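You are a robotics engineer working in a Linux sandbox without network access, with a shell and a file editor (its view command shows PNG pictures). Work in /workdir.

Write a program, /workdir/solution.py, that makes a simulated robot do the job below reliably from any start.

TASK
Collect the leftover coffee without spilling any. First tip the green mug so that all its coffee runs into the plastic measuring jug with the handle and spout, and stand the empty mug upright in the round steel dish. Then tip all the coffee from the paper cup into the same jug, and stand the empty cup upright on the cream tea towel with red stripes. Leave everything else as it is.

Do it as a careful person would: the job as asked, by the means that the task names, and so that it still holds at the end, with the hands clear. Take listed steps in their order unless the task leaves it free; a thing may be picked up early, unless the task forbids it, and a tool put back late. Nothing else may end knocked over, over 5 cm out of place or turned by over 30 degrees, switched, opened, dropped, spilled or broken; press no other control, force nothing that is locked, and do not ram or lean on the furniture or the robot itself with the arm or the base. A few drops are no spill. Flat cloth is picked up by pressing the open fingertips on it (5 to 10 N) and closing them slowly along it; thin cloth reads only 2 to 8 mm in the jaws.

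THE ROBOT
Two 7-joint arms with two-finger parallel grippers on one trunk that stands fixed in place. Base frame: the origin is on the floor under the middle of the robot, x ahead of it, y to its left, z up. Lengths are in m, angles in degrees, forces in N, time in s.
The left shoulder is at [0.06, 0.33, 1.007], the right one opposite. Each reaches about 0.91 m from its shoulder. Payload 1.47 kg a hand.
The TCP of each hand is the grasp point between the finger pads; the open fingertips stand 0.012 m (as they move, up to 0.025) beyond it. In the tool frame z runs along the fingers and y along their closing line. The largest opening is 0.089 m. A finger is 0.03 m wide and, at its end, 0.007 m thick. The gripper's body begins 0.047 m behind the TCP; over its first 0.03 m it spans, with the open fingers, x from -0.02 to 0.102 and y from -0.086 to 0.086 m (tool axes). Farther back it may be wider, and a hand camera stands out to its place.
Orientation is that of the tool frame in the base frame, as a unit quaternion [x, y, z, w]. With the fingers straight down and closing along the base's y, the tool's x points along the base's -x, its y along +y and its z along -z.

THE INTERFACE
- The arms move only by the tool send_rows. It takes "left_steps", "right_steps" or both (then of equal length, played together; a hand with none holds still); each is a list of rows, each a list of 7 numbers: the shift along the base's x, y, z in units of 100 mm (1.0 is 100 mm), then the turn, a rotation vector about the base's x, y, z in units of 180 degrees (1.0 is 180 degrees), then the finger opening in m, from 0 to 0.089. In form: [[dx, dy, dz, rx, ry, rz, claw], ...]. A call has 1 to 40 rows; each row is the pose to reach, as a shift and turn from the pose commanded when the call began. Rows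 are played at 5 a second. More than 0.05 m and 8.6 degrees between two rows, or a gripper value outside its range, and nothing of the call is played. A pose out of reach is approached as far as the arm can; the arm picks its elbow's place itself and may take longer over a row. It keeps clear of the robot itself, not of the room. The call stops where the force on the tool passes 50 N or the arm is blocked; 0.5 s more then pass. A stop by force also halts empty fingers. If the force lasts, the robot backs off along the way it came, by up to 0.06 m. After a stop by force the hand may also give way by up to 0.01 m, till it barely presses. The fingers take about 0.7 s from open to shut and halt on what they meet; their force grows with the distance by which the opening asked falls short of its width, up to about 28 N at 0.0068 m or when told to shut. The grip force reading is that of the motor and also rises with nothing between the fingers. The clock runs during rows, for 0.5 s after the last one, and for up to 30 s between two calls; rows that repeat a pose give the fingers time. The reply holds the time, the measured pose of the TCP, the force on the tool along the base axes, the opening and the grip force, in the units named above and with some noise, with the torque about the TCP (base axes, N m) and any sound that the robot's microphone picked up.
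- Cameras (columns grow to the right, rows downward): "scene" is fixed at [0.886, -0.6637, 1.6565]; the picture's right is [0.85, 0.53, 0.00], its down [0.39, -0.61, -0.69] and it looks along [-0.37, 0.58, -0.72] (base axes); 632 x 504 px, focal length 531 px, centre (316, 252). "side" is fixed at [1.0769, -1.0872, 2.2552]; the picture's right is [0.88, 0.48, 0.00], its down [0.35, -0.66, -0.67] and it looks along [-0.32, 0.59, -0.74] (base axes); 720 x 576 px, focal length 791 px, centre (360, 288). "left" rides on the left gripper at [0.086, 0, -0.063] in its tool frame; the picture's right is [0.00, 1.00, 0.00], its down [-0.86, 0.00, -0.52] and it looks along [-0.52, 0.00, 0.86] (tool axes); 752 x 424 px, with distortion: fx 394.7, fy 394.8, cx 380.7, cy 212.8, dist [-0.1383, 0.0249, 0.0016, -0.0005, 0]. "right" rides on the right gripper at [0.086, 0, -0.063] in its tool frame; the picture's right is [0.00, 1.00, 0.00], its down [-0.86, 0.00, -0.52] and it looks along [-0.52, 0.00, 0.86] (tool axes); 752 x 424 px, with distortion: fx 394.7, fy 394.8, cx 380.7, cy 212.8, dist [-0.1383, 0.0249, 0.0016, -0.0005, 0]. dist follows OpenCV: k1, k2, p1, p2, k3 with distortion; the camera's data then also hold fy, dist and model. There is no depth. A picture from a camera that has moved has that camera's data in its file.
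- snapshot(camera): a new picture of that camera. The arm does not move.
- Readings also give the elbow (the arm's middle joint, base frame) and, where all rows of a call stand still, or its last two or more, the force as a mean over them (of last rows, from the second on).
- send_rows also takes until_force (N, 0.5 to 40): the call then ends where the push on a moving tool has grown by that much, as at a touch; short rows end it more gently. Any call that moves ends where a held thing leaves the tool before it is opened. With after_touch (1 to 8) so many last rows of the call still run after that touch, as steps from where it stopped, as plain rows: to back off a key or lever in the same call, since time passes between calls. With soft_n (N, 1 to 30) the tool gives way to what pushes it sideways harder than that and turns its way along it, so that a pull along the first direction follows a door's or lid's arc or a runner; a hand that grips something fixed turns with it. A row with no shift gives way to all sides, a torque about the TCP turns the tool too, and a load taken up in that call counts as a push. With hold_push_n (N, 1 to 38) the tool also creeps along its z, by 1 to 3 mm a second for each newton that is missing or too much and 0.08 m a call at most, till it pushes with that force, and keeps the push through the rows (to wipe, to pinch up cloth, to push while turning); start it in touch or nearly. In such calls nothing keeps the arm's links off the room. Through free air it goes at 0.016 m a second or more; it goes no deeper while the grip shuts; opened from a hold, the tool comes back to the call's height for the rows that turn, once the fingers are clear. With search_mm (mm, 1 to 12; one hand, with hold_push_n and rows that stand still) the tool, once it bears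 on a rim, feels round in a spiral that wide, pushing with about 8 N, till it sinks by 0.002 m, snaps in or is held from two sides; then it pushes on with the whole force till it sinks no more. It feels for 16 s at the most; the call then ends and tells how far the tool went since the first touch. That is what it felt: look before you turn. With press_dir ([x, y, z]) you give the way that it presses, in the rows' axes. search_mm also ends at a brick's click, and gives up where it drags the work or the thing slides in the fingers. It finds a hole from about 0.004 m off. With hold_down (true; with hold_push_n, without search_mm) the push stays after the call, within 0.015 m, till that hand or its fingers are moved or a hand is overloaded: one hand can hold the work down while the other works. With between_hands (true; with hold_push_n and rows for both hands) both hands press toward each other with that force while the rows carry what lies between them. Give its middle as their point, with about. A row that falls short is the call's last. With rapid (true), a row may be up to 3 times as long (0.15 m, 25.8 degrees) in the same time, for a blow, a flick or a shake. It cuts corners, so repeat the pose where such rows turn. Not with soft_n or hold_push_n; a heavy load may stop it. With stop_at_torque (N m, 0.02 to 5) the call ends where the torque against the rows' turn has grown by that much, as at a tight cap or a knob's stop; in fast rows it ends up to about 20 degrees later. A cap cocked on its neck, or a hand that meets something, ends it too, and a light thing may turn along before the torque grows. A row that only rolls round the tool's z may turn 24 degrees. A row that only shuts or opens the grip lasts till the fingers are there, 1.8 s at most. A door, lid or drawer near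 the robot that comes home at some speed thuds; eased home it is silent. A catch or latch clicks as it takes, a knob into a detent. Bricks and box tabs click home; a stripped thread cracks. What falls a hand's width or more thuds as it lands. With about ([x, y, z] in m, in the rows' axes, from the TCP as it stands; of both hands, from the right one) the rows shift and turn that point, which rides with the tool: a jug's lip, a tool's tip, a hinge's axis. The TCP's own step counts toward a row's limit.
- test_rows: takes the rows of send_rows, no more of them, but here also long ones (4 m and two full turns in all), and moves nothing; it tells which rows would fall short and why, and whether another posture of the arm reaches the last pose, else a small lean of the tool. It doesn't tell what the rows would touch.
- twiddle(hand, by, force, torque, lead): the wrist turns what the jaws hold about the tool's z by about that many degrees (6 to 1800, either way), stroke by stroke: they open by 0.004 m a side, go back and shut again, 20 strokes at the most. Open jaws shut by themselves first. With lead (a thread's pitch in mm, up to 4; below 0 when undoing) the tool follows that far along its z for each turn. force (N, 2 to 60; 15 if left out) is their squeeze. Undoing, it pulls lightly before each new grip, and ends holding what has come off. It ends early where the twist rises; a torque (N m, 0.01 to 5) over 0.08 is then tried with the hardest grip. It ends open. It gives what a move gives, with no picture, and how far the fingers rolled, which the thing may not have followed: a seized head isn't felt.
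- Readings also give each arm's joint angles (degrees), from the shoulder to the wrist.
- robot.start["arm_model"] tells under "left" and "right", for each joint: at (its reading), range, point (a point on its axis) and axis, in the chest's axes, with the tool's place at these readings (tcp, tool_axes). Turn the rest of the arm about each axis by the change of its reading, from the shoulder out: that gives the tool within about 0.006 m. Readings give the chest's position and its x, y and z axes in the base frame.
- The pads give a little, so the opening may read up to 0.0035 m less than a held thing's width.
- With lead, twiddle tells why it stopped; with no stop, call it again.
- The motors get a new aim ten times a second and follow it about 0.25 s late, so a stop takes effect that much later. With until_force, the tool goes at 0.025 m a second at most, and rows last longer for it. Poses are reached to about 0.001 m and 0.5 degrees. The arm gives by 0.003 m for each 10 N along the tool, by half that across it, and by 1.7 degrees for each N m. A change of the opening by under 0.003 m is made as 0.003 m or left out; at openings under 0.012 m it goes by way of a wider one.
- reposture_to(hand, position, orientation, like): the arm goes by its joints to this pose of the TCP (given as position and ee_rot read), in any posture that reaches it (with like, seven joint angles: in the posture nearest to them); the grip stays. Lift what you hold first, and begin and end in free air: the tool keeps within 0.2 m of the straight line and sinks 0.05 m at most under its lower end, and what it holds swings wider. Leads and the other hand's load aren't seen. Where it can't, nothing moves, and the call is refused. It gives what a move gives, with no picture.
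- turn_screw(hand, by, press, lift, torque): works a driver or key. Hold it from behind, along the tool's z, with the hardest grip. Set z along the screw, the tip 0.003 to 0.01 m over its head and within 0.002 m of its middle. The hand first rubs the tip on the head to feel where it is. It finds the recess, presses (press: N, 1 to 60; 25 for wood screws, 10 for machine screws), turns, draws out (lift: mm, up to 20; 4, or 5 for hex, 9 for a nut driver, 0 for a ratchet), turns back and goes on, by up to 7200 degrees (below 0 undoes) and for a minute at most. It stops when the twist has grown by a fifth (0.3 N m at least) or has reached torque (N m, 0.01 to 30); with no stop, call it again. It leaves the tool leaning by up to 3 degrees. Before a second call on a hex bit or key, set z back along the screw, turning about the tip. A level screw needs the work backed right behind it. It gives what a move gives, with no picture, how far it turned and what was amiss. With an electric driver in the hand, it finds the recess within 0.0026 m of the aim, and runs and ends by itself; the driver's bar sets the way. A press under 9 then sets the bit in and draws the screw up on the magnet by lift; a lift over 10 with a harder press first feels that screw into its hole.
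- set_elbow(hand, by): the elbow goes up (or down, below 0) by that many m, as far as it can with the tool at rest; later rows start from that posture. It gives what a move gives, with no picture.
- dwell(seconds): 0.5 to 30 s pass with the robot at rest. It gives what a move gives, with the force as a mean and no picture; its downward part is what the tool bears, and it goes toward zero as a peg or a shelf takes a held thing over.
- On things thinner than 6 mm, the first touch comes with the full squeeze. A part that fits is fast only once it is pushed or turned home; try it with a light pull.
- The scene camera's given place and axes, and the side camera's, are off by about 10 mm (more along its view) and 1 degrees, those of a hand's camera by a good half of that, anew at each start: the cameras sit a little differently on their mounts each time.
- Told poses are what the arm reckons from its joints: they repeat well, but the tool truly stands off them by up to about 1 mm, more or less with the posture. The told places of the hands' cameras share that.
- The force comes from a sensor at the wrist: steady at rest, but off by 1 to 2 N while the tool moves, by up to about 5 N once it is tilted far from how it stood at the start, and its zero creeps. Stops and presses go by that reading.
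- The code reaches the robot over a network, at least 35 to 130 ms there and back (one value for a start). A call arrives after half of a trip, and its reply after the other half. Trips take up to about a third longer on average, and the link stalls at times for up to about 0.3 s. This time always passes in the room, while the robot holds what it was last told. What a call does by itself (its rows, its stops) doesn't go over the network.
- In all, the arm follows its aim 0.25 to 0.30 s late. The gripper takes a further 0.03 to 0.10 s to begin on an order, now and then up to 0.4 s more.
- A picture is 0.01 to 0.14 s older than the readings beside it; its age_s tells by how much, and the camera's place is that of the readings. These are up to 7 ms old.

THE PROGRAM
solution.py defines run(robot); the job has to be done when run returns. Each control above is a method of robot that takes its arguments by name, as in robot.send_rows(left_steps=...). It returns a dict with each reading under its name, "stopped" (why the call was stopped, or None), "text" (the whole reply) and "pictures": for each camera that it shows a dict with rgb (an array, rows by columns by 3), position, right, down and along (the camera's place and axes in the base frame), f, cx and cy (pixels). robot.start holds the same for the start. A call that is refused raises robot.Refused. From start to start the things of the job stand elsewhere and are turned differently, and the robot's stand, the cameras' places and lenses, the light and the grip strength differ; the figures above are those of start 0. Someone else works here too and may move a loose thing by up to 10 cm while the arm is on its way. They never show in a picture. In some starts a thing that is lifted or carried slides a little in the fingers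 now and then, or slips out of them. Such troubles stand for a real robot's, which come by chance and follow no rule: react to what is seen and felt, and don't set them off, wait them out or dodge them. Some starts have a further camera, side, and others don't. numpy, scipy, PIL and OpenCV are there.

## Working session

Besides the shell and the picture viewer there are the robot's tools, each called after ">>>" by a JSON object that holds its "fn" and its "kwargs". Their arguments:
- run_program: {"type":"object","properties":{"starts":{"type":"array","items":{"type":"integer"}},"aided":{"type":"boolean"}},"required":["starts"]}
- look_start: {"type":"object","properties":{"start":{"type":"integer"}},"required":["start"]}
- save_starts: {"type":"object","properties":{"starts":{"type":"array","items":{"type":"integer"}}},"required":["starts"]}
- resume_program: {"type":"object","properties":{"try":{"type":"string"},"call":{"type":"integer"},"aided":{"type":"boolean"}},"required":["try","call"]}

Start 0 reads:
clock: 0.0
left_position: [0.3483, 0.1793, 1.1822]
left_ee_rot: [0.0, 1.0, 0.0, 0.0]
left_force: [0.0, 0.0, 0.0]
left_wrist_torque: [0.0, 0.0, 0.0]
left_width: 0.0887
left_gripper_force: 0.0
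left_joint angles: [72.1, -30.2, -28.5, 104.6, -14.2, 102.2, -136.0]
left_elbow: [0.0512, 0.4401, 1.2842]
right_position: [0.2939, -0.1285, 1.2775]
right_ee_rot: [0.0, 1.0, 0.0, 0.0]
right_force: [0.0, 0.0, 0.0]
right_wrist_torque: [0.0, 0.0, 0.0]
right_width: 0.0887
right_gripper_force: 0.0
right_joint angles: [45.5, -17.8, -3.2, 81.2, -1.1, 116.5, -138.0]
right_elbow: [0.0339, -0.36, 1.302]
chest position: [-0.0, 0.0001, 1.0069]
chest axes: [[1.0, 0.0, 0.0], [0.0, 1.0, 0.0], [0.0, 0.0, 1.0]]
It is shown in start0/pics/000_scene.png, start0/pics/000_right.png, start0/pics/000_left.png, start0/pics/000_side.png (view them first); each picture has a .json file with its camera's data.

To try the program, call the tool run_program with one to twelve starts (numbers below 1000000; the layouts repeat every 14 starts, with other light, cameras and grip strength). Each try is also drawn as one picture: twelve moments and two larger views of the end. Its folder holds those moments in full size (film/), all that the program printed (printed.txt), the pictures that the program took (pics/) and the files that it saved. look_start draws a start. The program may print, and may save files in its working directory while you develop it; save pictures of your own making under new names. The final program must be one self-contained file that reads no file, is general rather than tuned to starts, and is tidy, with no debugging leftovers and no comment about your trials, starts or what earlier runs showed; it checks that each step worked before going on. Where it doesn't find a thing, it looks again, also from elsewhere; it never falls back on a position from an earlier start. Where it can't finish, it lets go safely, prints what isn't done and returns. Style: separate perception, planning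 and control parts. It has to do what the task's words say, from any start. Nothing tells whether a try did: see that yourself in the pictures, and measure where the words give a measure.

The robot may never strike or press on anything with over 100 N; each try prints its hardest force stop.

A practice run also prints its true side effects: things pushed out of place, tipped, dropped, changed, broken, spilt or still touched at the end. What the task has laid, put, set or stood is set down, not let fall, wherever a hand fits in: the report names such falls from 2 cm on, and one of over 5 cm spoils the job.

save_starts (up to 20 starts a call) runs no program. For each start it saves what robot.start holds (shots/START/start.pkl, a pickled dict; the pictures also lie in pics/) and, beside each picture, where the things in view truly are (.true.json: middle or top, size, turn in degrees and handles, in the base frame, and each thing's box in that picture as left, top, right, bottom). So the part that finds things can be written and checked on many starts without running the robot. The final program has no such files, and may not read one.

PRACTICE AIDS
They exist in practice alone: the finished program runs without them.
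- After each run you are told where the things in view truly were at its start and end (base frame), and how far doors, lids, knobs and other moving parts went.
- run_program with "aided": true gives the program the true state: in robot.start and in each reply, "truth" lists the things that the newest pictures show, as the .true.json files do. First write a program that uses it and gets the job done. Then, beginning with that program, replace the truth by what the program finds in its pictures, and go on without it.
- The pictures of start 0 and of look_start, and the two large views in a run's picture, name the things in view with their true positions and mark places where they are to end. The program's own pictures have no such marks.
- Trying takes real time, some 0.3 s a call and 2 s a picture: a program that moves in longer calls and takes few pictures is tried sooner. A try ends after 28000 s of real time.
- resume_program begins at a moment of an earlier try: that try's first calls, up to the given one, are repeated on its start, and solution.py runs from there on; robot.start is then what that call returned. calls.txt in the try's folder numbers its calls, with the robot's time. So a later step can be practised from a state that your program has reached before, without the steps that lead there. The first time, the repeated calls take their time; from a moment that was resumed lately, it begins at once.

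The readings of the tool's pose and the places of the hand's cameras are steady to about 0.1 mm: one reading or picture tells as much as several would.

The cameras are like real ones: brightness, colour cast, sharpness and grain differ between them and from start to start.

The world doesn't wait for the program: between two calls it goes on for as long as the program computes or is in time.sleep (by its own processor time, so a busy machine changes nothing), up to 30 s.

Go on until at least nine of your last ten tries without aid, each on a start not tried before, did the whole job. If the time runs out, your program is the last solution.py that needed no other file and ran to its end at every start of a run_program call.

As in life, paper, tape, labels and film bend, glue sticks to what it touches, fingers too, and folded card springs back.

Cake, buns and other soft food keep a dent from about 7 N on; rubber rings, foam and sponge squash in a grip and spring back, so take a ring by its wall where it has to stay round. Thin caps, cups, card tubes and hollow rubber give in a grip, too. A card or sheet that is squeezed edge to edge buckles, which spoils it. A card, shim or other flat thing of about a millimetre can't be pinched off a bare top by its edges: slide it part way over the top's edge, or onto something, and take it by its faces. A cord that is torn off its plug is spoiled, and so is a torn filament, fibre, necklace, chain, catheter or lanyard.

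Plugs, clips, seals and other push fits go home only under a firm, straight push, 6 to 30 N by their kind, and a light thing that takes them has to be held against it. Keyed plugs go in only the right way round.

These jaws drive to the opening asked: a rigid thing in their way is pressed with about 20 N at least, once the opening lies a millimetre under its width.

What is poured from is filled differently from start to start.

```bash
cd /workdir; ls -laR . | head -50; cat start0/pics/*.json; nproc; free -g; python3 -V; python3 -c "import cv2, scipy, numpy; print(cv2.__version__, scipy.__version__, numpy.__version__)"; pip list 2>/dev/null
```

```text
.:
total 16
drwxr-xr-x  4 agent agent 4096 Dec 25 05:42 .
drwxr-xr-x 22 root  root  4096 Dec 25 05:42 ..
drwxr-xr-x  2 agent agent 4096 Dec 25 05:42 pics
drwxr-xr-x  3 agent agent 4096 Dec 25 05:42 start0

./pics:
total 8
drwxr-xr-x 2 agent agent 4096 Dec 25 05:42 .
drwxr-xr-x 4 agent agent 4096 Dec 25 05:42 ..

./start0:
total 12
drwxr-xr-x 3 agent agent 4096 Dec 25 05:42 .
drwxr-xr-x 4 agent agent 4096 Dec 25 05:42 ..
drwxr-xr-x 2 agent agent 4096 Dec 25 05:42 pics

./start0/pics:
total 2144
drwxr-xr-x 2 agent agent   4096 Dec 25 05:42 .
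drwxr-xr-x 3 agent agent   4096 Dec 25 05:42 ..
-rw-r--r-- 1 agent agent    273 Jan  1  1970 000_left.json
-rw-r--r-- 1 agent agent 449272 Jan  1  1970 000_left.png
-rw-r--r-- 1 agent agent    275 Jan  1  1970 000_right.json
-rw-r--r-- 1 agent agent 438590 Jan  1  1970 000_right.png
-rw-r--r-- 1 agent agent    196 Jan  1  1970 000_scene.json
-rw-r--r-- 1 agent agent 557219 Jan  1  1970 000_scene.png
-rw-r--r-- 1 agent agent    197 Jan  1  1970 000_side.json
-rw-r--r-- 1 agent agent 714020 Jan  1  1970 000_side.png
{"position": [0.2623, 0.1785, 1.2459], "right": [-0.0, 1.0, -0.0005], "down": [0.8559, 0.0003, 0.5171], "along": [0.5171, -0.0004, -0.8559], "f": 394.7, "cx": 380.7, "cy": 212.8, "fy": 394.8, "dist": [-0.1383, 0.0249, 0.0016, -0.0005, 0], "model": "radial", "age_s": 0.046}{"position": [0.2074, -0.128, 1.3405], "right": [0.0004, 1.0, -0.0014], "down": [0.8557, 0.0003, 0.5175], "along": [0.5175, -0.0014, -0.8557], "f": 394.7, "cx": 380.7, "cy": 212.8, "fy": 394.8, "dist": [-0.1383, 0.0249, 0.0016, -0.0005, 0], "model": "radial", "age_s": 0.042}{"position": [0.886, -0.6637, 1.6565], "right": [0.8471, 0.5314, 0.0], "down": [0.385, -0.6137, -0.6893], "along": [-0.3663, 0.5839, -0.7245], "f": 531.0, "cx": 316.0, "cy": 252.0, "age_s": 0.042}{"position": [1.0769, -1.0872, 2.2552], "right": [0.8796, 0.4757, 0.0], "down": [0.3543, -0.655, -0.6674], "along": [-0.3175, 0.5871, -0.7447], "f": 791.3, "cx": 360.0, "cy": 288.0, "age_s": 0.034}2
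               total        used        free      shared  buff/cache   available
Mem:               3           0           3           0           0           3
Swap:              0           0           0
Python 3.13.15
4.12.0 1.16.1 2.3.5
```

View /workdir/start0/pics/000_scene.png

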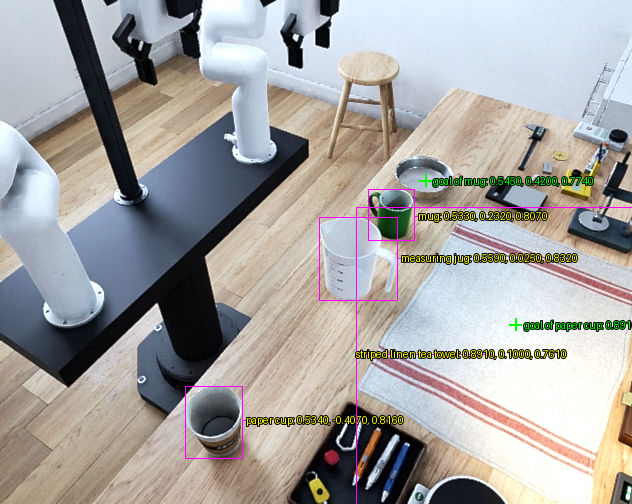

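View /workdir/start0/pics/000_side.png

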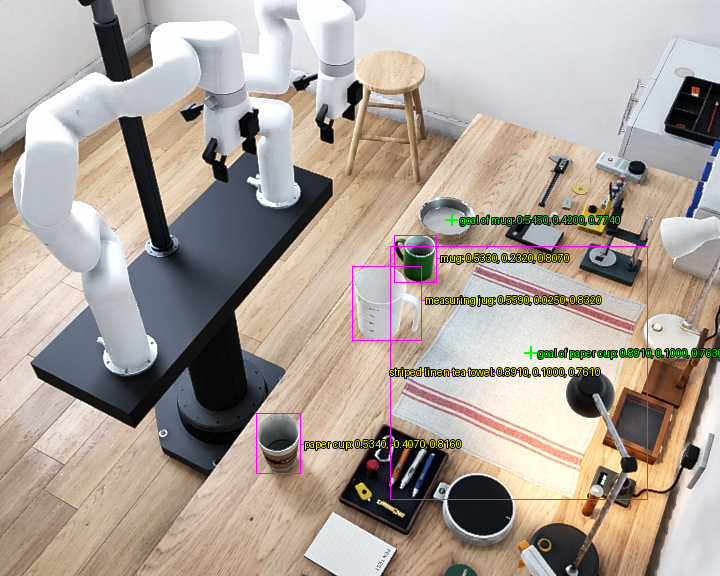

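View /workdir/start0/pics/000_left.png

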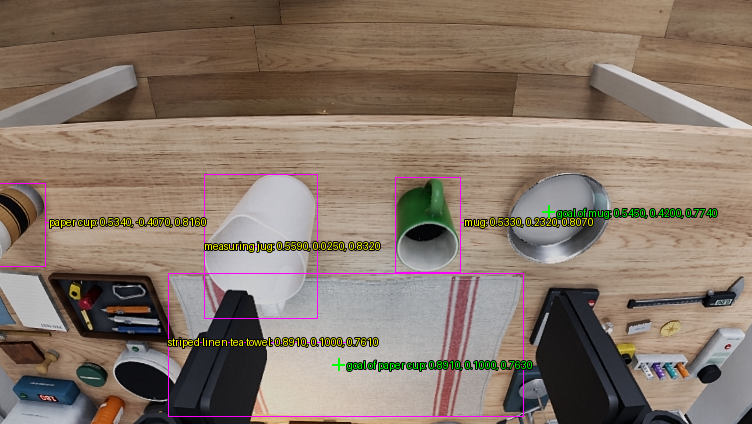

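View /workdir/start0/pics/000_right.png

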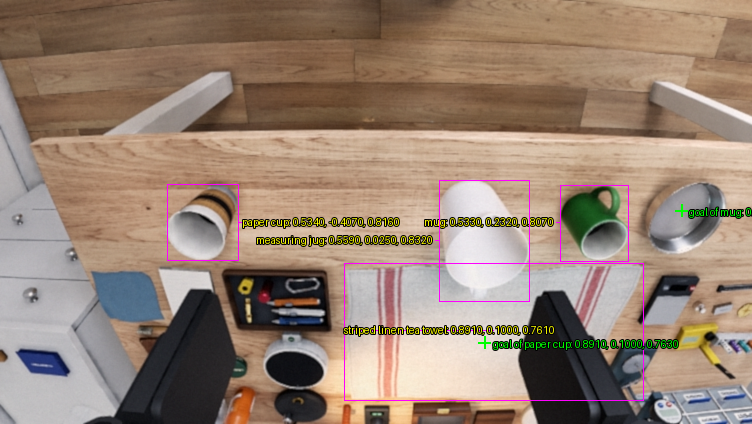

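>>> {"fn": "save_starts", "kwargs": {"starts": [0,1,2,3,4,5,6,7,8,9,10,11,12,13,14,15,16,17,18,19]}}

```text
shots/0: start.pkl, pics/000_scene.true.json, pics/000_right.true.json, pics/000_left.true.json, pics/000_side.true.json
shots/1: start.pkl, pics/000_scene.true.json, pics/000_right.true.json, pics/000_left.true.json, pics/000_side.true.json
shots/2: start.pkl, pics/000_scene.true.json, pics/000_right.true.json, pics/000_left.true.json, pics/000_side.true.json
shots/3: start.pkl, pics/000_scene.true.json, pics/000_right.true.json, pics/000_left.true.json, pics/000_side.true.json
shots/4: start.pkl, pics/000_scene.true.json, pics/000_right.true.json, pics/000_left.true.json, pics/000_side.true.json
shots/5: start.pkl, pics/000_scene.true.json, pics/000_right.true.json, pics/000_left.true.json, pics/000_side.true.json
shots/6: start.pkl, pics/000_scene.true.json, pics/000_right.true.json, pics/000_left.true.json, pics/000_side.true.json
shots/7: start.pkl, pics/000_scene.true.json, pics/000_right.true.json, pics/000_left.true.json, pics/000_side.true.json
shots/8: start.pkl, pics/000_scene.true.json, pics/000_right.true.json, pics/000_left.true.json, pics/000_side.true.json
shots/9: start.pkl, pics/000_scene.true.json, pics/000_right.true.json, pics/000_left.true.json, pics/000_side.true.json
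shots/10: start.pkl, pics/000_scene.true.json, pics/000_right.true.json, pics/000_left.true.json, pics/000_side.true.json
shots/11: start.pkl, pics/000_scene.true.json, pics/000_right.true.json, pics/000_left.true.json, pics/000_side.true.json
shots/12: start.pkl, pics/000_scene.true.json, pics/000_right.true.json, pics/000_left.true.json, pics/000_side.true.json
shots/13: start.pkl, pics/000_scene.true.json, pics/000_right.true.json, pics/000_left.true.json, pics/000_side.true.json
shots/14: start.pkl, pics/000_scene.true.json, pics/000_right.true.json, pics/000_left.true.json, pics/000_side.true.json
shots/15: start.pkl, pics/000_scene.true.json, pics/000_right.true.json, pics/000_left.true.json, pics/000_side.true.json
shots/16: start.pkl, pics/000_scene.true.json, pics/000_right.true.json, pics/000_left.true.json, pics/000_side.true.json
shots/17: start.pkl, pics/000_scene.true.json, pics/000_right.true.json, pics/000_left.true.json, pics/000_side.true.json
shots/18: start.pkl, pics/000_scene.true.json, pics/000_right.true.json, pics/000_left.true.json, pics/000_side.true.json
shots/19: start.pkl, pics/000_scene.true.json, pics/000_right.true.json, pics/000_left.true.json, pics/000_side.true.json
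```

```bash
cd /workdir; ls shots/0 shots/0/pics shots/1/pics; cat shots/0/pics/000_scene.true.json; echo; cat shots/0/pics/000_left.true.json; python3 -c "
import pickle
d=pickle.load(open('shots/0/start.pkl','rb'))
for k,v in d.items():
    if k=='pictures':
        for c,p in v.items(): print(c,{a:(b if a!='rgb' else b.shape) for a,b in p.items()})
    else: print(k,v)
"
```

```text
shots/0:
pics
start.pkl

shots/0/pics:
000_left.json
000_left.png
000_left.true.json
000_right.json
000_right.png
000_right.true.json
000_scene.json
000_scene.png
000_scene.true.json
000_side.json
000_side.png
000_side.true.json

shots/1/pics:
000_left.json
000_left.png
000_left.true.json
000_right.json
000_right.png
000_right.true.json
000_scene.json
000_scene.png
000_scene.true.json
000_side.json
000_side.png
000_side.true.json
{"time_s": 0.0, "things": [{"name": "mug", "centre": [0.533, 0.232, 0.807], "size": [0.116, 0.078, 0.095], "yaw": 171.0, "tilt": 0, "foot_top_z": [0.76, 0.855], "handles": [[0.48, 0.24, 0.815]], "box": [368, 189, 414, 240]}, {"name": "measuring jug", "centre": [0.559, 0.025, 0.832], "size": [0.173, 0.12, 0.145], "yaw": 2.0, "tilt": 0, "foot_top_z": [0.76, 0.905], "handles": [[0.639, 0.028, 0.84]], "box": [319, 217, 397, 300]}, {"name": "parts dish", "top": [0.545, 0.42, 0.774], "size": [0.094, 0.094], "yaw": 2.0}, {"name": "paper cup", "centre": [0.534, -0.407, 0.816], "size": [0.09, 0.088, 0.112], "yaw": 74.0, "tilt": 0, "foot_top_z": [0.76, 0.872], "box": [185, 386, 242, 458]}, {"name": "striped linen tea towel", "centre": [0.891, 0.1, 0.761], "corners": [[1.107, -0.198, 0.761], [1.103, 0.401, 0.762], [0.681, 0.405, 0.761], [0.684, -0.195, 0.761]], "top_z": 0.762, "own_corners": [[0.681, 0.405, 0.761], [0.684, -0.195, 0.761], [1.107, -0.198, 0.761], [1.103, 0.401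, 0.762]], "lies_open": 1.0, "box": [356, 207, 632, 504]}]}
{"time_s": 0.0, "things": [{"name": "mug", "centre": [0.533, 0.232, 0.807], "size": [0.116, 0.078, 0.095], "yaw": 171.0, "tilt": 0, "foot_top_z": [0.76, 0.855], "handles": [[0.48, 0.24, 0.815]], "box": [395, 177, 460, 272]}, {"name": "measuring jug", "centre": [0.559, 0.025, 0.832], "size": [0.173, 0.12, 0.145], "yaw": 2.0, "tilt": 0, "foot_top_z": [0.76, 0.905], "handles": [[0.639, 0.028, 0.84]], "box": [204, 174, 317, 318]}, {"name": "parts dish", "top": [0.545, 0.42, 0.774], "size": [0.094, 0.094], "yaw": 2.0}, {"name": "paper cup", "centre": [0.534, -0.407, 0.816], "size": [0.09, 0.088, 0.112], "yaw": 74.0, "tilt": 0, "foot_top_z": [0.76, 0.872], "box": [-17, 183, 45, 266]}, {"name": "striped linen tea towel", "centre": [0.891, 0.1, 0.761], "corners": [[1.107, -0.198, 0.761], [1.103, 0.401, 0.762], [0.681, 0.405, 0.761], [0.684, -0.195, 0.761]], "top_z": 0.762, "own_corners": [[0.681, 0.405, 0.761], [0.684, -0.195, 0.761], [1.107, -0.198, 0.761], [1.103, 0.401, 0.762]], "lies_open": 1.0, "box": [168, 273, 523, 416]}]}stopped None
text clock: 0.0
left_position: [0.3483, 0.1793, 1.1822]
left_ee_rot: [0.0, 1.0, 0.0, 0.0]
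left_force: [0.0, 0.0, 0.0]
left_wrist_torque: [0.0, 0.0, 0.0]
left_width: 0.0887
left_gripper_force: 0.0
left_joint angles: [72.1, -30.2, -28.5, 104.6, -14.2, 102.2, -136.0]
left_elbow: [0.0512, 0.4401, 1.2842]
right_position: [0.2939, -0.1285, 1.2775]
right_ee_rot: [0.0, 1.0, 0.0, 0.0]
right_force: [0.0, 0.0, 0.0]
right_wrist_torque: [0.0, 0.0, 0.0]
right_width: 0.0887
right_gripper_force: 0.0
right_joint angles: [45.5, -17.8, -3.2, 81.2, -1.1, 116.5, -138.0]
right_elbow: [0.0339, -0.36, 1.302]
chest position: [-0.0, 0.0001, 1.0069]
chest axes: [[1.0, 0.0, 0.0], [0.0, 1.0, 0.0], [0.0, 0.0, 1.0]]
clock 0.0
left_position [0.3483, 0.1793, 1.1822]
left_ee_rot [0.0, 1.0, 0.0, 0.0]
left_force [0.0, 0.0, 0.0]
left_wrist_torque [0.0, 0.0, 0.0]
left_width 0.0887
left_gripper_force 0.0
left_joint angles [72.1, -30.2, -28.5, 104.6, -14.2, 102.2, -136.0]
left_elbow [0.0512, 0.4401, 1.2842]
right_position [0.2939, -0.1285, 1.2775]
right_ee_rot [0.0, 1.0, 0.0, 0.0]
right_force [0.0, 0.0, 0.0]
right_wrist_torque [0.0, 0.0, 0.0]
right_width 0.0887
right_gripper_force 0.0
right_joint angles [45.5, -17.8, -3.2, 81.2, -1.1, 116.5, -138.0]
right_elbow [0.0339, -0.36, 1.302]
chest position [-0.0, 0.0001, 1.0069]
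chest axes [[1.0, 0.0, 0.0], [0.0, 1.0, 0.0], [0.0, 0.0, 1.0]]
scene {'position': array([ 0.886 , -0.6637,  1.6565]), 'right': array([0.8471, 0.5314, 0.    ]), 'down': array([ 0.385 , -0.6137, -0.6893]), 'along': array([-0.3663,  0.5839, -0.7245]), 'f': 531.0, 'cx': 316.0, 'cy': 252.0, 'age_s': 0.042, 'rgb': (504, 632, 3)}
right {'position': array([ 0.2074, -0.128 ,  1.3405]), 'right': array([ 4.0e-04,  1.0e+00, -1.4e-03]), 'down': array([8.557e-01, 3.000e-04, 5.175e-01]), 'along': array([ 0.5175, -0.0014, -0.8557]), 'f': 394.7, 'cx': 380.7, 'cy': 212.8, 'fy': 394.8, 'dist': array([-0.1383,  0.0249,  0.0016, -0.0005,  0.    ]), 'model': 'radial', 'age_s': 0.042, 'rgb': (424, 752, 3)}
left {'position': array([0.2623, 0.1785, 1.2459]), 'right': array([-0.e+00,  1.e+00, -5.e-04]), 'down': array([8.559e-01, 3.000e-04, 5.171e-01]), 'along': array([ 5.171e-01, -4.000e-04, -8.559e-01]), 'f': 394.7, 'cx': 380.7, 'cy': 212.8, 'fy': 394.8, 'dist': array([-0.1383,  0.0249,  0.0016, -0.0005,  0.    ]), 'model': 'radial', 'age_s': 0.046, 'rgb': (424, 752, 3)}
side {'position': array([ 1.0769, -1.0872,  2.2552]), 'right': array([0.8796, 0.4757, 0.    ]), 'down': array([ 0.3543, -0.655 , -0.6674]), 'along': array([-0.3175,  0.5871, -0.7447]), 'f': 791.3, 'cx': 360.0, 'cy': 288.0, 'age_s': 0.034, 'rgb': (576, 720, 3)}
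arm_model {'left': {'at': [72.14, -30.16, -28.47, 104.55, -14.2, 102.17, -135.97], 'range': [[-175.0, 175.0], [-116.0, 118.0], [-175.0, 175.0], [-3.0, 181.0], [-175.0, 175.0], [-95.0, 178.0], [-175.0, 175.0]], 'point': [[0.06, 0.33, 0.0], [0.06, 0.33, 0.0], [0.0149, 0.4701, 0.2533], [0.0509, 0.4398, 0.2765], [0.2937, 0.2319, 0.422], [0.2937, 0.2319, 0.422], [0.3483, 0.1792, 0.3249]], 'axis': [[0.0, 0.0, -1.0], [0.9518, 0.3066, 0.0], [0.154, -0.4782, -0.8646], [0.7104, 0.6618, -0.2395], [-0.7034, 0.679, -0.2102], [0.6944, 0.7195, 0.0004], [0.0001, -0.0006, 1.0]], 'slides': [False, False, False, False, False, False, False], 'tcp': [0.3483, 0.1793, 0.1751], 'tool_axes': [[-1.0, -0.0007, 0.0001], [-0.0007, 1.0, 0.0006], [-0.0001, 0.0006, -1.0]]}, 'right': {'at': [45.5, -17.76, -3.15, 81.21, -1.12, 116.53, -138.0], 'range': [[-175.0, 175.0], [-116.0, 118.0], [-175.0, 175.0], [-3.0, 181.0], [-175.0, 175.0], [-95.0, 178.0], [-175.0, 175.0]], 'point': [[0.06, -0.33, 0.0], [0.06, -0.33, 0.0], [-0.0026, -0.3938, 0.279], [0.0344, -0.3602, 0.295], [0.2373, -0.1793, 0.5173], [0.2373, -0.1793, 0.5173], [0.2938, -0.1285, 0.4203]], 'axis': [[0.0, 0.0, 1.0], [-0.7133, 0.7009, 0.0], [-0.2138, -0.2176, 0.9523], [-0.6755, 0.7372, 0.0168], [0.6647, 0.5989, 0.4466], [-0.6691, 0.7432, -0.0007], [0.0004, -0.0006, -1.0]], 'slides': [False, False, False, False, False, False, False], 'tcp': [0.2939, -0.1286, 0.2705], 'tool_axes': [[-1.0, 0.0, -0.0004], [0.0, 1.0, -0.0006], [0.0004, -0.0006, -1.0]]}}
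```

```bash
cd /workdir; cat > summ.py <<'E'
import pickle, json, glob, sys
for s in map(int,sys.argv[1:]):
    d=pickle.load(open(f'shots/{s}/start.pkl','rb'))
    T={}
    for f in glob.glob(f'shots/{s}/pics/*.true.json'):
        for t in json.load(open(f))['things']: T[t['name']]=t
    print('==',s,list(d['pictures']),d['left_position'],d['right_position'],d['chest position'],d['pictures']['scene']['position'],d['pictures']['scene']['rgb'].shape, d['pictures']['left']['f'])
    for n,t in T.items():
        print('   ',n,{k:v for k,v in t.items() if k not in('name','box','own_corners','tilt','lies_open')})
E
python3 summ.py $(seq 0 19)
```

```text
== 0 ['scene', 'right', 'left', 'side'] [0.3483, 0.1793, 1.1822] [0.2939, -0.1285, 1.2775] [-0.0, 0.0001, 1.0069] [ 0.886  -0.6637  1.6565] (504, 632, 3) 394.7
    mug {'centre': [0.533, 0.232, 0.807], 'size': [0.116, 0.078, 0.095], 'yaw': 171.0, 'foot_top_z': [0.76, 0.855], 'handles': [[0.48, 0.24, 0.815]]}
    measuring jug {'centre': [0.559, 0.025, 0.832], 'size': [0.173, 0.12, 0.145], 'yaw': 2.0, 'foot_top_z': [0.76, 0.905], 'handles': [[0.639, 0.028, 0.84]]}
    parts dish {'top': [0.545, 0.42, 0.774], 'size': [0.094, 0.094], 'yaw': 2.0}
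    paper cup {'centre': [0.534, -0.407, 0.816], 'size': [0.09, 0.088, 0.112], 'yaw': 74.0, 'foot_top_z': [0.76, 0.872]}
    striped linen tea towel {'centre': [0.891, 0.1, 0.761], 'corners': [[1.107, -0.198, 0.761], [1.103, 0.401, 0.762], [0.681, 0.405, 0.761], [0.684, -0.195, 0.761]], 'top_z': 0.762}
== 1 ['scene', 'right', 'left', 'side'] [0.3708, 0.1267, 1.1887] [0.3625, -0.1488, 1.2281] [0.0, -0.0001, 1.0069] [ 0.9439 -0.5837  1.6474] (504, 632, 3) 394.7
    mug {'centre': [0.504, 0.186, 0.807], 'size': [0.116, 0.078, 0.095], 'yaw': 15.0, 'foot_top_z': [0.76, 0.855], 'handles': [[0.556, 0.199, 0.815]]}
    measuring jug {'centre': [0.558, -0.139, 0.832], 'size': [0.173, 0.12, 0.145], 'yaw': -88.0, 'foot_top_z': [0.76, 0.905], 'handles': [[0.561, -0.219, 0.84]]}
    parts dish {'top': [0.472, 0.487, 0.774], 'size': [0.094, 0.094], 'yaw': 19.0}
    paper cup {'centre': [0.494, -0.402, 0.816], 'size': [0.09, 0.088, 0.112], 'yaw': -75.0, 'foot_top_z': [0.76, 0.872]}
    striped linen tea towel {'centre': [0.841, 0.05, 0.761], 'corners': [[1.056, -0.249, 0.761], [1.054, 0.351, 0.762], [0.631, 0.355, 0.761], [0.634, -0.245, 0.761]], 'top_z': 0.762}
== 2 ['scene', 'right', 'left', 'side'] [0.3513, 0.173, 1.252] [0.2991, -0.1129, 1.2775] [-0.0, 0.0, 1.007] [ 0.6127 -0.6519  1.6914] (504, 632, 3) 394.7
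    mug {'centre': [0.437, 0.153, 0.807], 'size': [0.116, 0.078, 0.095], 'yaw': -76.0, 'foot_top_z': [0.76, 0.855], 'handles': [[0.451, 0.101, 0.815]]}
    measuring jug {'centre': [0.467, -0.048, 0.832], 'size': [0.173, 0.12, 0.145], 'yaw': -135.0, 'foot_top_z': [0.76, 0.905], 'handles': [[0.41, -0.105, 0.84]]}
    parts dish {'top': [0.486, 0.4, 0.774], 'size': [0.094, 0.094], 'yaw': -102.0}
    paper cup {'centre': [0.419, -0.384, 0.816], 'size': [0.09, 0.088, 0.112], 'yaw': 62.0, 'foot_top_z': [0.76, 0.872]}
    striped linen tea towel {'centre': [0.791, 0.05, 0.761], 'corners': [[1.007, -0.248, 0.761], [1.003, 0.351, 0.762], [0.581, 0.355, 0.761], [0.584, -0.245, 0.761]], 'top_z': 0.762}
== 3 ['scene', 'right', 'left', 'side'] [0.3588, 0.1548, 1.2111] [0.3451, -0.1854, 1.2544] [0.0, -0.0001, 1.007] [ 0.5788 -0.6489  1.812 ] (504, 632, 3) 394.7
    mug {'centre': [0.414, 0.223, 0.807], 'size': [0.116, 0.078, 0.095], 'yaw': 82.0, 'foot_top_z': [0.76, 0.855], 'handles': [[0.421, 0.276, 0.815]]}
    measuring jug {'centre': [0.509, -0.059, 0.832], 'size': [0.173, 0.12, 0.145], 'yaw': 11.0, 'foot_top_z': [0.76, 0.905], 'handles': [[0.588, -0.045, 0.84]]}
    parts dish {'top': [0.453, 0.541, 0.774], 'size': [0.094, 0.094], 'yaw': 60.0}
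    paper cup {'centre': [0.561, -0.473, 0.816], 'size': [0.09, 0.088, 0.112], 'yaw': -67.0, 'foot_top_z': [0.76, 0.872]}
    striped linen tea towel {'centre': [0.841, 0.05, 0.761], 'corners': [[1.057, -0.248, 0.761], [1.053, 0.351, 0.762], [0.631, 0.355, 0.761], [0.634, -0.245, 0.761]], 'top_z': 0.762}
== 4 ['scene', 'right', 'left', 'side'] [0.3724, 0.1221, 1.1824] [0.3482, -0.1794, 1.1873] [0.0, -0.0001, 1.0069] [ 1.1068 -0.1236  1.7341] (504, 632, 3) 394.7
    mug {'centre': [0.479, 0.18, 0.807], 'size': [0.116, 0.078, 0.095], 'yaw': 20.0, 'foot_top_z': [0.76, 0.855], 'handles': [[0.529, 0.199, 0.815]]}
    measuring jug {'centre': [0.472, -0.034, 0.832], 'size': [0.173, 0.12, 0.145], 'yaw': 99.0, 'foot_top_z': [0.76, 0.905], 'handles': [[0.459, 0.046, 0.84]]}
    parts dish {'top': [0.471, 0.445, 0.774], 'size': [0.094, 0.094], 'yaw': 128.0}
    paper cup {'centre': [0.521, -0.398, 0.816], 'size': [0.09, 0.088, 0.112], 'yaw': 179.0, 'foot_top_z': [0.76, 0.872]}
    striped linen tea towel {'centre': [0.841, 0.1, 0.761], 'corners': [[1.056, -0.199, 0.761], [1.054, 0.401, 0.762], [0.631, 0.405, 0.761], [0.634, -0.195, 0.761]], 'top_z': 0.762}
== 5 ['scene', 'right', 'left', 'side'] [0.3438, 0.1871, 1.2334] [0.2927, -0.1296, 1.2698] [0.0, 0.0, 1.0071] [ 0.84   -0.641   1.6918] (504, 632, 3) 394.7
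    mug {'centre': [0.451, 0.189, 0.807], 'size': [0.116, 0.078, 0.095], 'yaw': 166.0, 'foot_top_z': [0.76, 0.855], 'handles': [[0.399, 0.202, 0.815]]}
    measuring jug {'centre': [0.467, 0.033, 0.832], 'size': [0.173, 0.12, 0.145], 'yaw': -90.0, 'foot_top_z': [0.76, 0.905], 'handles': [[0.467, -0.047, 0.84]]}
    parts dish {'top': [0.493, 0.461, 0.774], 'size': [0.094, 0.094], 'yaw': -82.0}
    paper cup {'centre': [0.523, -0.428, 0.816], 'size': [0.09, 0.088, 0.112], 'yaw': 100.0, 'foot_top_z': [0.76, 0.872]}
    striped linen tea towel {'centre': [0.841, 0.05, 0.761], 'corners': [[1.056, -0.249, 0.761], [1.054, 0.351, 0.762], [0.631, 0.355, 0.761], [0.634, -0.245, 0.761]], 'top_z': 0.762}
== 6 ['scene', 'right', 'left', 'side'] [0.3626, 0.1486, 1.2362] [0.356, -0.1631, 1.2606] [0.0, -0.0001, 1.0071] [ 1.0436 -0.6076  1.6028] (504, 632, 3) 394.7
    mug {'centre': [0.537, 0.269, 0.807], 'size': [0.116, 0.078, 0.095], 'yaw': 121.0, 'foot_top_z': [0.76, 0.855], 'handles': [[0.509, 0.315, 0.815]]}
    measuring jug {'centre': [0.511, -0.112, 0.832], 'size': [0.173, 0.12, 0.145], 'yaw': 130.0, 'foot_top_z': [0.76, 0.905], 'handles': [[0.459, -0.051, 0.84]]}
    parts dish {'top': [0.527, 0.542, 0.774], 'size': [0.094, 0.094], 'yaw': 1.0}
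    paper cup {'centre': [0.497, -0.428, 0.816], 'size': [0.09, 0.088, 0.112], 'yaw': -92.0, 'foot_top_z': [0.76, 0.872]}
    striped linen tea towel {'centre': [0.841, 0.05, 0.761], 'corners': [[1.057, -0.248, 0.761], [1.053, 0.351, 0.762], [0.631, 0.355, 0.761], [0.634, -0.245, 0.761]], 'top_z': 0.762}
== 7 ['scene', 'right', 'left', 'side'] [0.2938, 0.1288, 1.2801] [0.3398, -0.194, 1.2597] [-0.0001, -0.0, 1.007] [ 0.6742 -0.8026  1.6115] (504, 632, 3) 394.7
    mug {'centre': [0.383, 0.119, 0.807], 'size': [0.116, 0.078, 0.095], 'yaw': 99.0, 'foot_top_z': [0.76, 0.855], 'handles': [[0.375, 0.172, 0.815]]}
    measuring jug {'centre': [0.442, -0.144, 0.832], 'size': [0.173, 0.12, 0.145], 'yaw': 3.0, 'foot_top_z': [0.76, 0.905], 'handles': [[0.522, -0.141, 0.84]]}
    parts dish {'top': [0.429, 0.527, 0.774], 'size': [0.094, 0.094], 'yaw': 138.0}
    paper cup {'centre': [0.497, -0.454, 0.816], 'size': [0.09, 0.088, 0.112], 'yaw': 148.0, 'foot_top_z': [0.76, 0.872]}
    striped linen tea towel {'centre': [0.791, 0.05, 0.761], 'corners': [[1.007, -0.248, 0.761], [1.003, 0.351, 0.762], [0.581, 0.355, 0.761], [0.584, -0.245, 0.761]], 'top_z': 0.762}
== 8 ['scene', 'right', 'left', 'side'] [0.3586, 0.1574, 1.1789] [0.3054, -0.0961, 1.2817] [-0.0, -0.0001, 1.0069] [ 0.4017 -0.7531  1.5633] (504, 632, 3) 394.7
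    mug {'centre': [0.492, 0.195, 0.807], 'size': [0.116, 0.078, 0.095], 'yaw': -128.0, 'foot_top_z': [0.76, 0.855], 'handles': [[0.459, 0.153, 0.815]]}
    measuring jug {'centre': [0.446, -0.056, 0.832], 'size': [0.173, 0.12, 0.145], 'yaw': -124.0, 'foot_top_z': [0.76, 0.905], 'handles': [[0.401, -0.123, 0.84]]}
    parts dish {'top': [0.512, 0.465, 0.774], 'size': [0.094, 0.094], 'yaw': 26.0}
    paper cup {'centre': [0.425, -0.356, 0.816], 'size': [0.09, 0.088, 0.112], 'yaw': -28.0, 'foot_top_z': [0.76, 0.872]}
    striped linen tea towel {'centre': [0.841, 0.05, 0.761], 'corners': [[1.056, -0.249, 0.761], [1.054, 0.351, 0.762], [0.631, 0.355, 0.761], [0.634, -0.245, 0.761]], 'top_z': 0.762}
== 9 ['scene', 'right', 'left', 'side'] [0.3784, 0.0983, 1.2003] [0.3236, -0.2201, 1.2785] [0.0, -0.0001, 1.0071] [ 0.9997 -0.8703  1.9678] (504, 632, 3) 394.7
    mug {'centre': [0.382, 0.148, 0.807], 'size': [0.116, 0.078, 0.095], 'yaw': -13.0, 'foot_top_z': [0.76, 0.855], 'handles': [[0.435, 0.136, 0.815]]}
    measuring jug {'centre': [0.416, -0.152, 0.832], 'size': [0.173, 0.12, 0.145], 'yaw': -9.0, 'foot_top_z': [0.76, 0.905], 'handles': [[0.496, -0.164, 0.84]]}
    parts dish {'top': [0.414, 0.441, 0.774], 'size': [0.094, 0.094], 'yaw': 23.0}
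    paper cup {'centre': [0.507, -0.505, 0.816], 'size': [0.09, 0.088, 0.112], 'yaw': 164.0, 'foot_top_z': [0.76, 0.872]}
    striped linen tea towel {'centre': [0.791, 0.05, 0.761], 'corners': [[1.006, -0.249, 0.761], [1.004, 0.351, 0.762], [0.581, 0.355, 0.761], [0.584, -0.245, 0.761]], 'top_z': 0.762}
== 10 ['scene', 'right', 'left', 'side'] [0.3501, 0.1755, 1.1803] [0.354, -0.1672, 1.2276] [0.0001, 0.0001, 1.0069] [ 0.8848 -0.4747  1.7339] (504, 632, 3) 394.7
    mug {'centre': [0.51, 0.17, 0.807], 'size': [0.116, 0.078, 0.095], 'yaw': -133.0, 'foot_top_z': [0.76, 0.855], 'handles': [[0.473, 0.131, 0.815]]}
    measuring jug {'centre': [0.524, -0.113, 0.832], 'size': [0.173, 0.12, 0.145], 'yaw': -82.0, 'foot_top_z': [0.76, 0.905], 'handles': [[0.536, -0.193, 0.84]]}
    parts dish {'top': [0.505, 0.509, 0.774], 'size': [0.094, 0.094], 'yaw': 108.0}
    paper cup {'centre': [0.421, -0.359, 0.816], 'size': [0.09, 0.088, 0.112], 'yaw': 53.0, 'foot_top_z': [0.76, 0.872]}
    striped linen tea towel {'centre': [0.841, 0.05, 0.761], 'corners': [[1.057, -0.248, 0.761], [1.053, 0.351, 0.762], [0.631, 0.355, 0.761], [0.634, -0.245, 0.761]], 'top_z': 0.762}
== 11 ['scene', 'right', 'left', 'side'] [0.3574, 0.1618, 1.2514] [0.359, -0.1554, 1.1862] [0.0001, 0.0004, 1.0069] [ 0.5078 -0.8875  1.5791] (504, 632, 3) 394.7
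    mug {'centre': [0.448, 0.191, 0.807], 'size': [0.116, 0.078, 0.095], 'yaw': -46.0, 'foot_top_z': [0.76, 0.855], 'handles': [[0.485, 0.152, 0.815]]}
    measuring jug {'centre': [0.353, -0.1, 0.832], 'size': [0.173, 0.12, 0.145], 'yaw': 1.0, 'foot_top_z': [0.76, 0.905], 'handles': [[0.433, -0.098, 0.84]]}
    parts dish {'top': [0.416, 0.463, 0.774], 'size': [0.094, 0.094], 'yaw': -109.0}
    paper cup {'centre': [0.431, -0.509, 0.816], 'size': [0.09, 0.088, 0.112], 'yaw': 49.0, 'foot_top_z': [0.76, 0.872]}
    striped linen tea towel {'centre': [0.741, 0.05, 0.761], 'corners': [[0.956, -0.249, 0.761], [0.954, 0.351, 0.762], [0.531, 0.355, 0.761], [0.534, -0.245, 0.761]], 'top_z': 0.762}
== 12 ['scene', 'right', 'left', 'side'] [0.3063, 0.0935, 1.2499] [0.3484, -0.1799, 1.2283] [0.0001, -0.0, 1.0069] [ 0.9915 -0.5713  1.6223] (504, 632, 3) 394.7
    mug {'centre': [0.489, 0.128, 0.807], 'size': [0.116, 0.078, 0.095], 'yaw': -156.0, 'foot_top_z': [0.76, 0.855], 'handles': [[0.44, 0.106, 0.815]]}
    measuring jug {'centre': [0.48, -0.035, 0.832], 'size': [0.173, 0.12, 0.145], 'yaw': -90.0, 'foot_top_z': [0.76, 0.905], 'handles': [[0.48, -0.115, 0.84]]}
    parts dish {'top': [0.474, 0.476, 0.774], 'size': [0.094, 0.094], 'yaw': 85.0}
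    paper cup {'centre': [0.366, -0.436, 0.816], 'size': [0.09, 0.088, 0.112], 'yaw': -103.0, 'foot_top_z': [0.76, 0.872]}
    striped linen tea towel {'centre': [0.791, 0.1, 0.761], 'corners': [[1.007, -0.198, 0.761], [1.003, 0.401, 0.762], [0.581, 0.405, 0.761], [0.584, -0.195, 0.761]], 'top_z': 0.762}
== 13 ['scene', 'right', 'left', 'side'] [0.3644, 0.145, 1.206] [0.3498, -0.1762, 1.1778] [0.0002, 0.0001, 1.0071] [ 0.9354 -0.5087  1.7936] (504, 632, 3) 394.7
    mug {'centre': [0.441, 0.272, 0.807], 'size': [0.116, 0.078, 0.095], 'yaw': -6.0, 'foot_top_z': [0.76, 0.855], 'handles': [[0.494, 0.267, 0.815]]}
    measuring jug {'centre': [0.466, -0.121, 0.832], 'size': [0.173, 0.12, 0.145], 'yaw': -45.0, 'foot_top_z': [0.76, 0.905], 'handles': [[0.524, -0.178, 0.84]]}
    parts dish {'top': [0.51, 0.559, 0.774], 'size': [0.094, 0.094], 'yaw': -96.0}
    paper cup {'centre': [0.42, -0.481, 0.816], 'size': [0.09, 0.088, 0.112], 'yaw': 34.0, 'foot_top_z': [0.76, 0.872]}
    striped linen tea towel {'centre': [0.841, 0.05, 0.761], 'corners': [[1.057, -0.248, 0.761], [1.053, 0.351, 0.762], [0.631, 0.355, 0.761], [0.634, -0.245, 0.761]], 'top_z': 0.762}
== 14 ['scene', 'right', 'left', 'side'] [0.2983, 0.1174, 1.2674] [0.3546, -0.1639, 1.2461] [0.0001, -0.0, 1.0069] [ 1.008  -0.4591  1.7524] (504, 632, 3) 394.7
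    mug {'centre': [0.533, 0.232, 0.807], 'size': [0.116, 0.078, 0.095], 'yaw': 171.0, 'foot_top_z': [0.76, 0.855], 'handles': [[0.48, 0.24, 0.815]]}
    measuring jug {'centre': [0.559, 0.025, 0.832], 'size': [0.173, 0.12, 0.145], 'yaw': 2.0, 'foot_top_z': [0.76, 0.905], 'handles': [[0.639, 0.028, 0.84]]}
    parts dish {'top': [0.545, 0.42, 0.774], 'size': [0.094, 0.094], 'yaw': 2.0}
    paper cup {'centre': [0.534, -0.407, 0.816], 'size': [0.09, 0.088, 0.112], 'yaw': 73.0, 'foot_top_z': [0.76, 0.872]}
    striped linen tea towel {'centre': [0.891, 0.1, 0.761], 'corners': [[1.107, -0.198, 0.761], [1.103, 0.401, 0.762], [0.681, 0.405, 0.761], [0.684, -0.195, 0.761]], 'top_z': 0.762}
== 15 ['scene', 'right', 'left', 'side'] [0.3505, 0.1744, 1.2008] [0.373, -0.1194, 1.2038] [0.0, -0.0001, 1.0071] [ 0.7941 -0.4856  1.7773] (504, 632, 3) 394.7
    mug {'centre': [0.504, 0.186, 0.807], 'size': [0.116, 0.078, 0.095], 'yaw': 15.0, 'foot_top_z': [0.76, 0.855], 'handles': [[0.556, 0.199, 0.815]]}
    measuring jug {'centre': [0.558, -0.139, 0.832], 'size': [0.173, 0.12, 0.145], 'yaw': -88.0, 'foot_top_z': [0.76, 0.905], 'handles': [[0.561, -0.219, 0.84]]}
    parts dish {'top': [0.472, 0.487, 0.774], 'size': [0.094, 0.094], 'yaw': 19.0}
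    paper cup {'centre': [0.494, -0.402, 0.816], 'size': [0.09, 0.088, 0.112], 'yaw': -75.0, 'foot_top_z': [0.76, 0.872]}
    striped linen tea towel {'centre': [0.841, 0.05, 0.761], 'corners': [[1.057, -0.248, 0.761], [1.053, 0.351, 0.762], [0.631, 0.355, 0.761], [0.634, -0.245, 0.761]], 'top_z': 0.762}
== 16 ['scene', 'right', 'left', 'side'] [0.3602, 0.1537, 1.218] [0.3543, -0.1662, 1.2215] [0.0001, -0.0002, 1.0072] [ 0.7061 -0.5275  1.7335] (504, 632, 3) 394.7
    mug {'centre': [0.437, 0.153, 0.807], 'size': [0.116, 0.078, 0.095], 'yaw': -76.0, 'foot_top_z': [0.76, 0.855], 'handles': [[0.451, 0.101, 0.815]]}
    measuring jug {'centre': [0.467, -0.048, 0.832], 'size': [0.173, 0.12, 0.145], 'yaw': -135.0, 'foot_top_z': [0.76, 0.905], 'handles': [[0.41, -0.105, 0.84]]}
    parts dish {'top': [0.486, 0.4, 0.774], 'size': [0.094, 0.094], 'yaw': -102.0}
    paper cup {'centre': [0.419, -0.384, 0.816], 'size': [0.09, 0.088, 0.112], 'yaw': 62.0, 'foot_top_z': [0.76, 0.872]}
    striped linen tea towel {'centre': [0.791, 0.05, 0.761], 'corners': [[1.007, -0.248, 0.761], [1.003, 0.351, 0.762], [0.581, 0.355, 0.761], [0.584, -0.245, 0.761]], 'top_z': 0.762}
== 17 ['scene', 'right', 'left', 'side'] [0.3731, 0.1199, 1.1795] [0.3453, -0.1844, 1.2084] [-0.0001, -0.0001, 1.007] [ 0.8008 -0.6335  1.7372] (504, 632, 3) 394.7
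    mug {'centre': [0.414, 0.223, 0.807], 'size': [0.116, 0.078, 0.095], 'yaw': 82.0, 'foot_top_z': [0.76, 0.855], 'handles': [[0.421, 0.276, 0.815]]}
    measuring jug {'centre': [0.509, -0.059, 0.832], 'size': [0.173, 0.12, 0.145], 'yaw': 11.0, 'foot_top_z': [0.76, 0.905], 'handles': [[0.588, -0.045, 0.84]]}
    parts dish {'top': [0.453, 0.541, 0.774], 'size': [0.094, 0.094], 'yaw': 60.0}
    paper cup {'centre': [0.561, -0.473, 0.816], 'size': [0.09, 0.088, 0.112], 'yaw': -67.0, 'foot_top_z': [0.76, 0.872]}
    striped linen tea towel {'centre': [0.841, 0.05, 0.761], 'corners': [[1.057, -0.248, 0.761], [1.053, 0.351, 0.762], [0.631, 0.355, 0.761], [0.634, -0.245, 0.761]], 'top_z': 0.762}
== 18 ['scene', 'right', 'left', 'side'] [0.3622, 0.1492, 1.1972] [0.3071, -0.0906, 1.2724] [-0.0002, -0.0001, 1.0071] [ 0.921  -0.4033  1.8065] (504, 632, 3) 394.7
    mug {'centre': [0.479, 0.18, 0.807], 'size': [0.116, 0.078, 0.095], 'yaw': 20.0, 'foot_top_z': [0.76, 0.855], 'handles': [[0.529, 0.199, 0.815]]}
    measuring jug {'centre': [0.472, -0.034, 0.832], 'size': [0.173, 0.12, 0.145], 'yaw': 99.0, 'foot_top_z': [0.76, 0.905], 'handles': [[0.459, 0.046, 0.84]]}
    parts dish {'top': [0.471, 0.445, 0.774], 'size': [0.094, 0.094], 'yaw': 128.0}
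    paper cup {'centre': [0.521, -0.398, 0.816], 'size': [0.09, 0.088, 0.112], 'yaw': 179.0, 'foot_top_z': [0.76, 0.872]}
    striped linen tea towel {'centre': [0.841, 0.1, 0.761], 'corners': [[1.056, -0.199, 0.761], [1.054, 0.401, 0.762], [0.631, 0.405, 0.761], [0.634, -0.195, 0.761]], 'top_z': 0.762}
== 19 ['scene', 'right', 'left', 'side'] [0.3631, 0.1478, 1.1868] [0.3689, -0.1322, 1.2224] [0.0001, 0.0, 1.0069] [ 0.8989 -0.6924  1.5637] (504, 632, 3) 394.7
    mug {'centre': [0.451, 0.189, 0.807], 'size': [0.116, 0.078, 0.095], 'yaw': 166.0, 'foot_top_z': [0.76, 0.855], 'handles': [[0.399, 0.202, 0.815]]}
    measuring jug {'centre': [0.467, 0.033, 0.832], 'size': [0.173, 0.12, 0.145], 'yaw': -90.0, 'foot_top_z': [0.76, 0.905], 'handles': [[0.467, -0.047, 0.84]]}
    parts dish {'top': [0.493, 0.461, 0.774], 'size': [0.094, 0.094], 'yaw': -82.0}
    paper cup {'centre': [0.523, -0.428, 0.816], 'size': [0.09, 0.088, 0.112], 'yaw': 100.0, 'foot_top_z': [0.76, 0.872]}
    striped linen tea towel {'centre': [0.841, 0.05, 0.761], 'corners': [[1.056, -0.249, 0.761], [1.054, 0.351, 0.762], [0.631, 0.355, 0.761], [0.634, -0.245, 0.761]], 'top_z': 0.762}
```

```bash
cd /workdir; mkdir -p v; cat > mont.py <<'E'
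import cv2, numpy as np, sys
def mont(files,out,cols=3,scale=1.0):
    ims=[cv2.imread(f) if isinstance(f,str) else f for f in files]
    ims=[cv2.resize(i,None,fx=scale,fy=scale,interpolation=cv2.INTER_AREA if scale<1 else cv2.INTER_CUBIC) for i in ims]
    h=max(i.shape[0] for i in ims); w=max(i.shape[1] for i in ims)
    rows=(len(ims)+cols-1)//cols
    M=np.zeros((rows*h,cols*w,3),np.uint8)
    for k,i in enumerate(ims):
        M[k//cols*h:k//cols*h+i.shape[0],k%cols*w:k%cols*w+i.shape[1]]=i
    cv2.imwrite(out,M)
if __name__=='__main__':
    mont(sys.argv[4:],sys.argv[1],int(sys.argv[2]),float(sys.argv[3]))
E
python3 mont.py v/a.png 3 1 shots/{1,2,3,4,5,6}/pics/000_scene.png;python3 mont.py v/b.png 2 1 shots/{1,2,3,4}/pics/000_{right,left}.png
```

```text
(no output)
```

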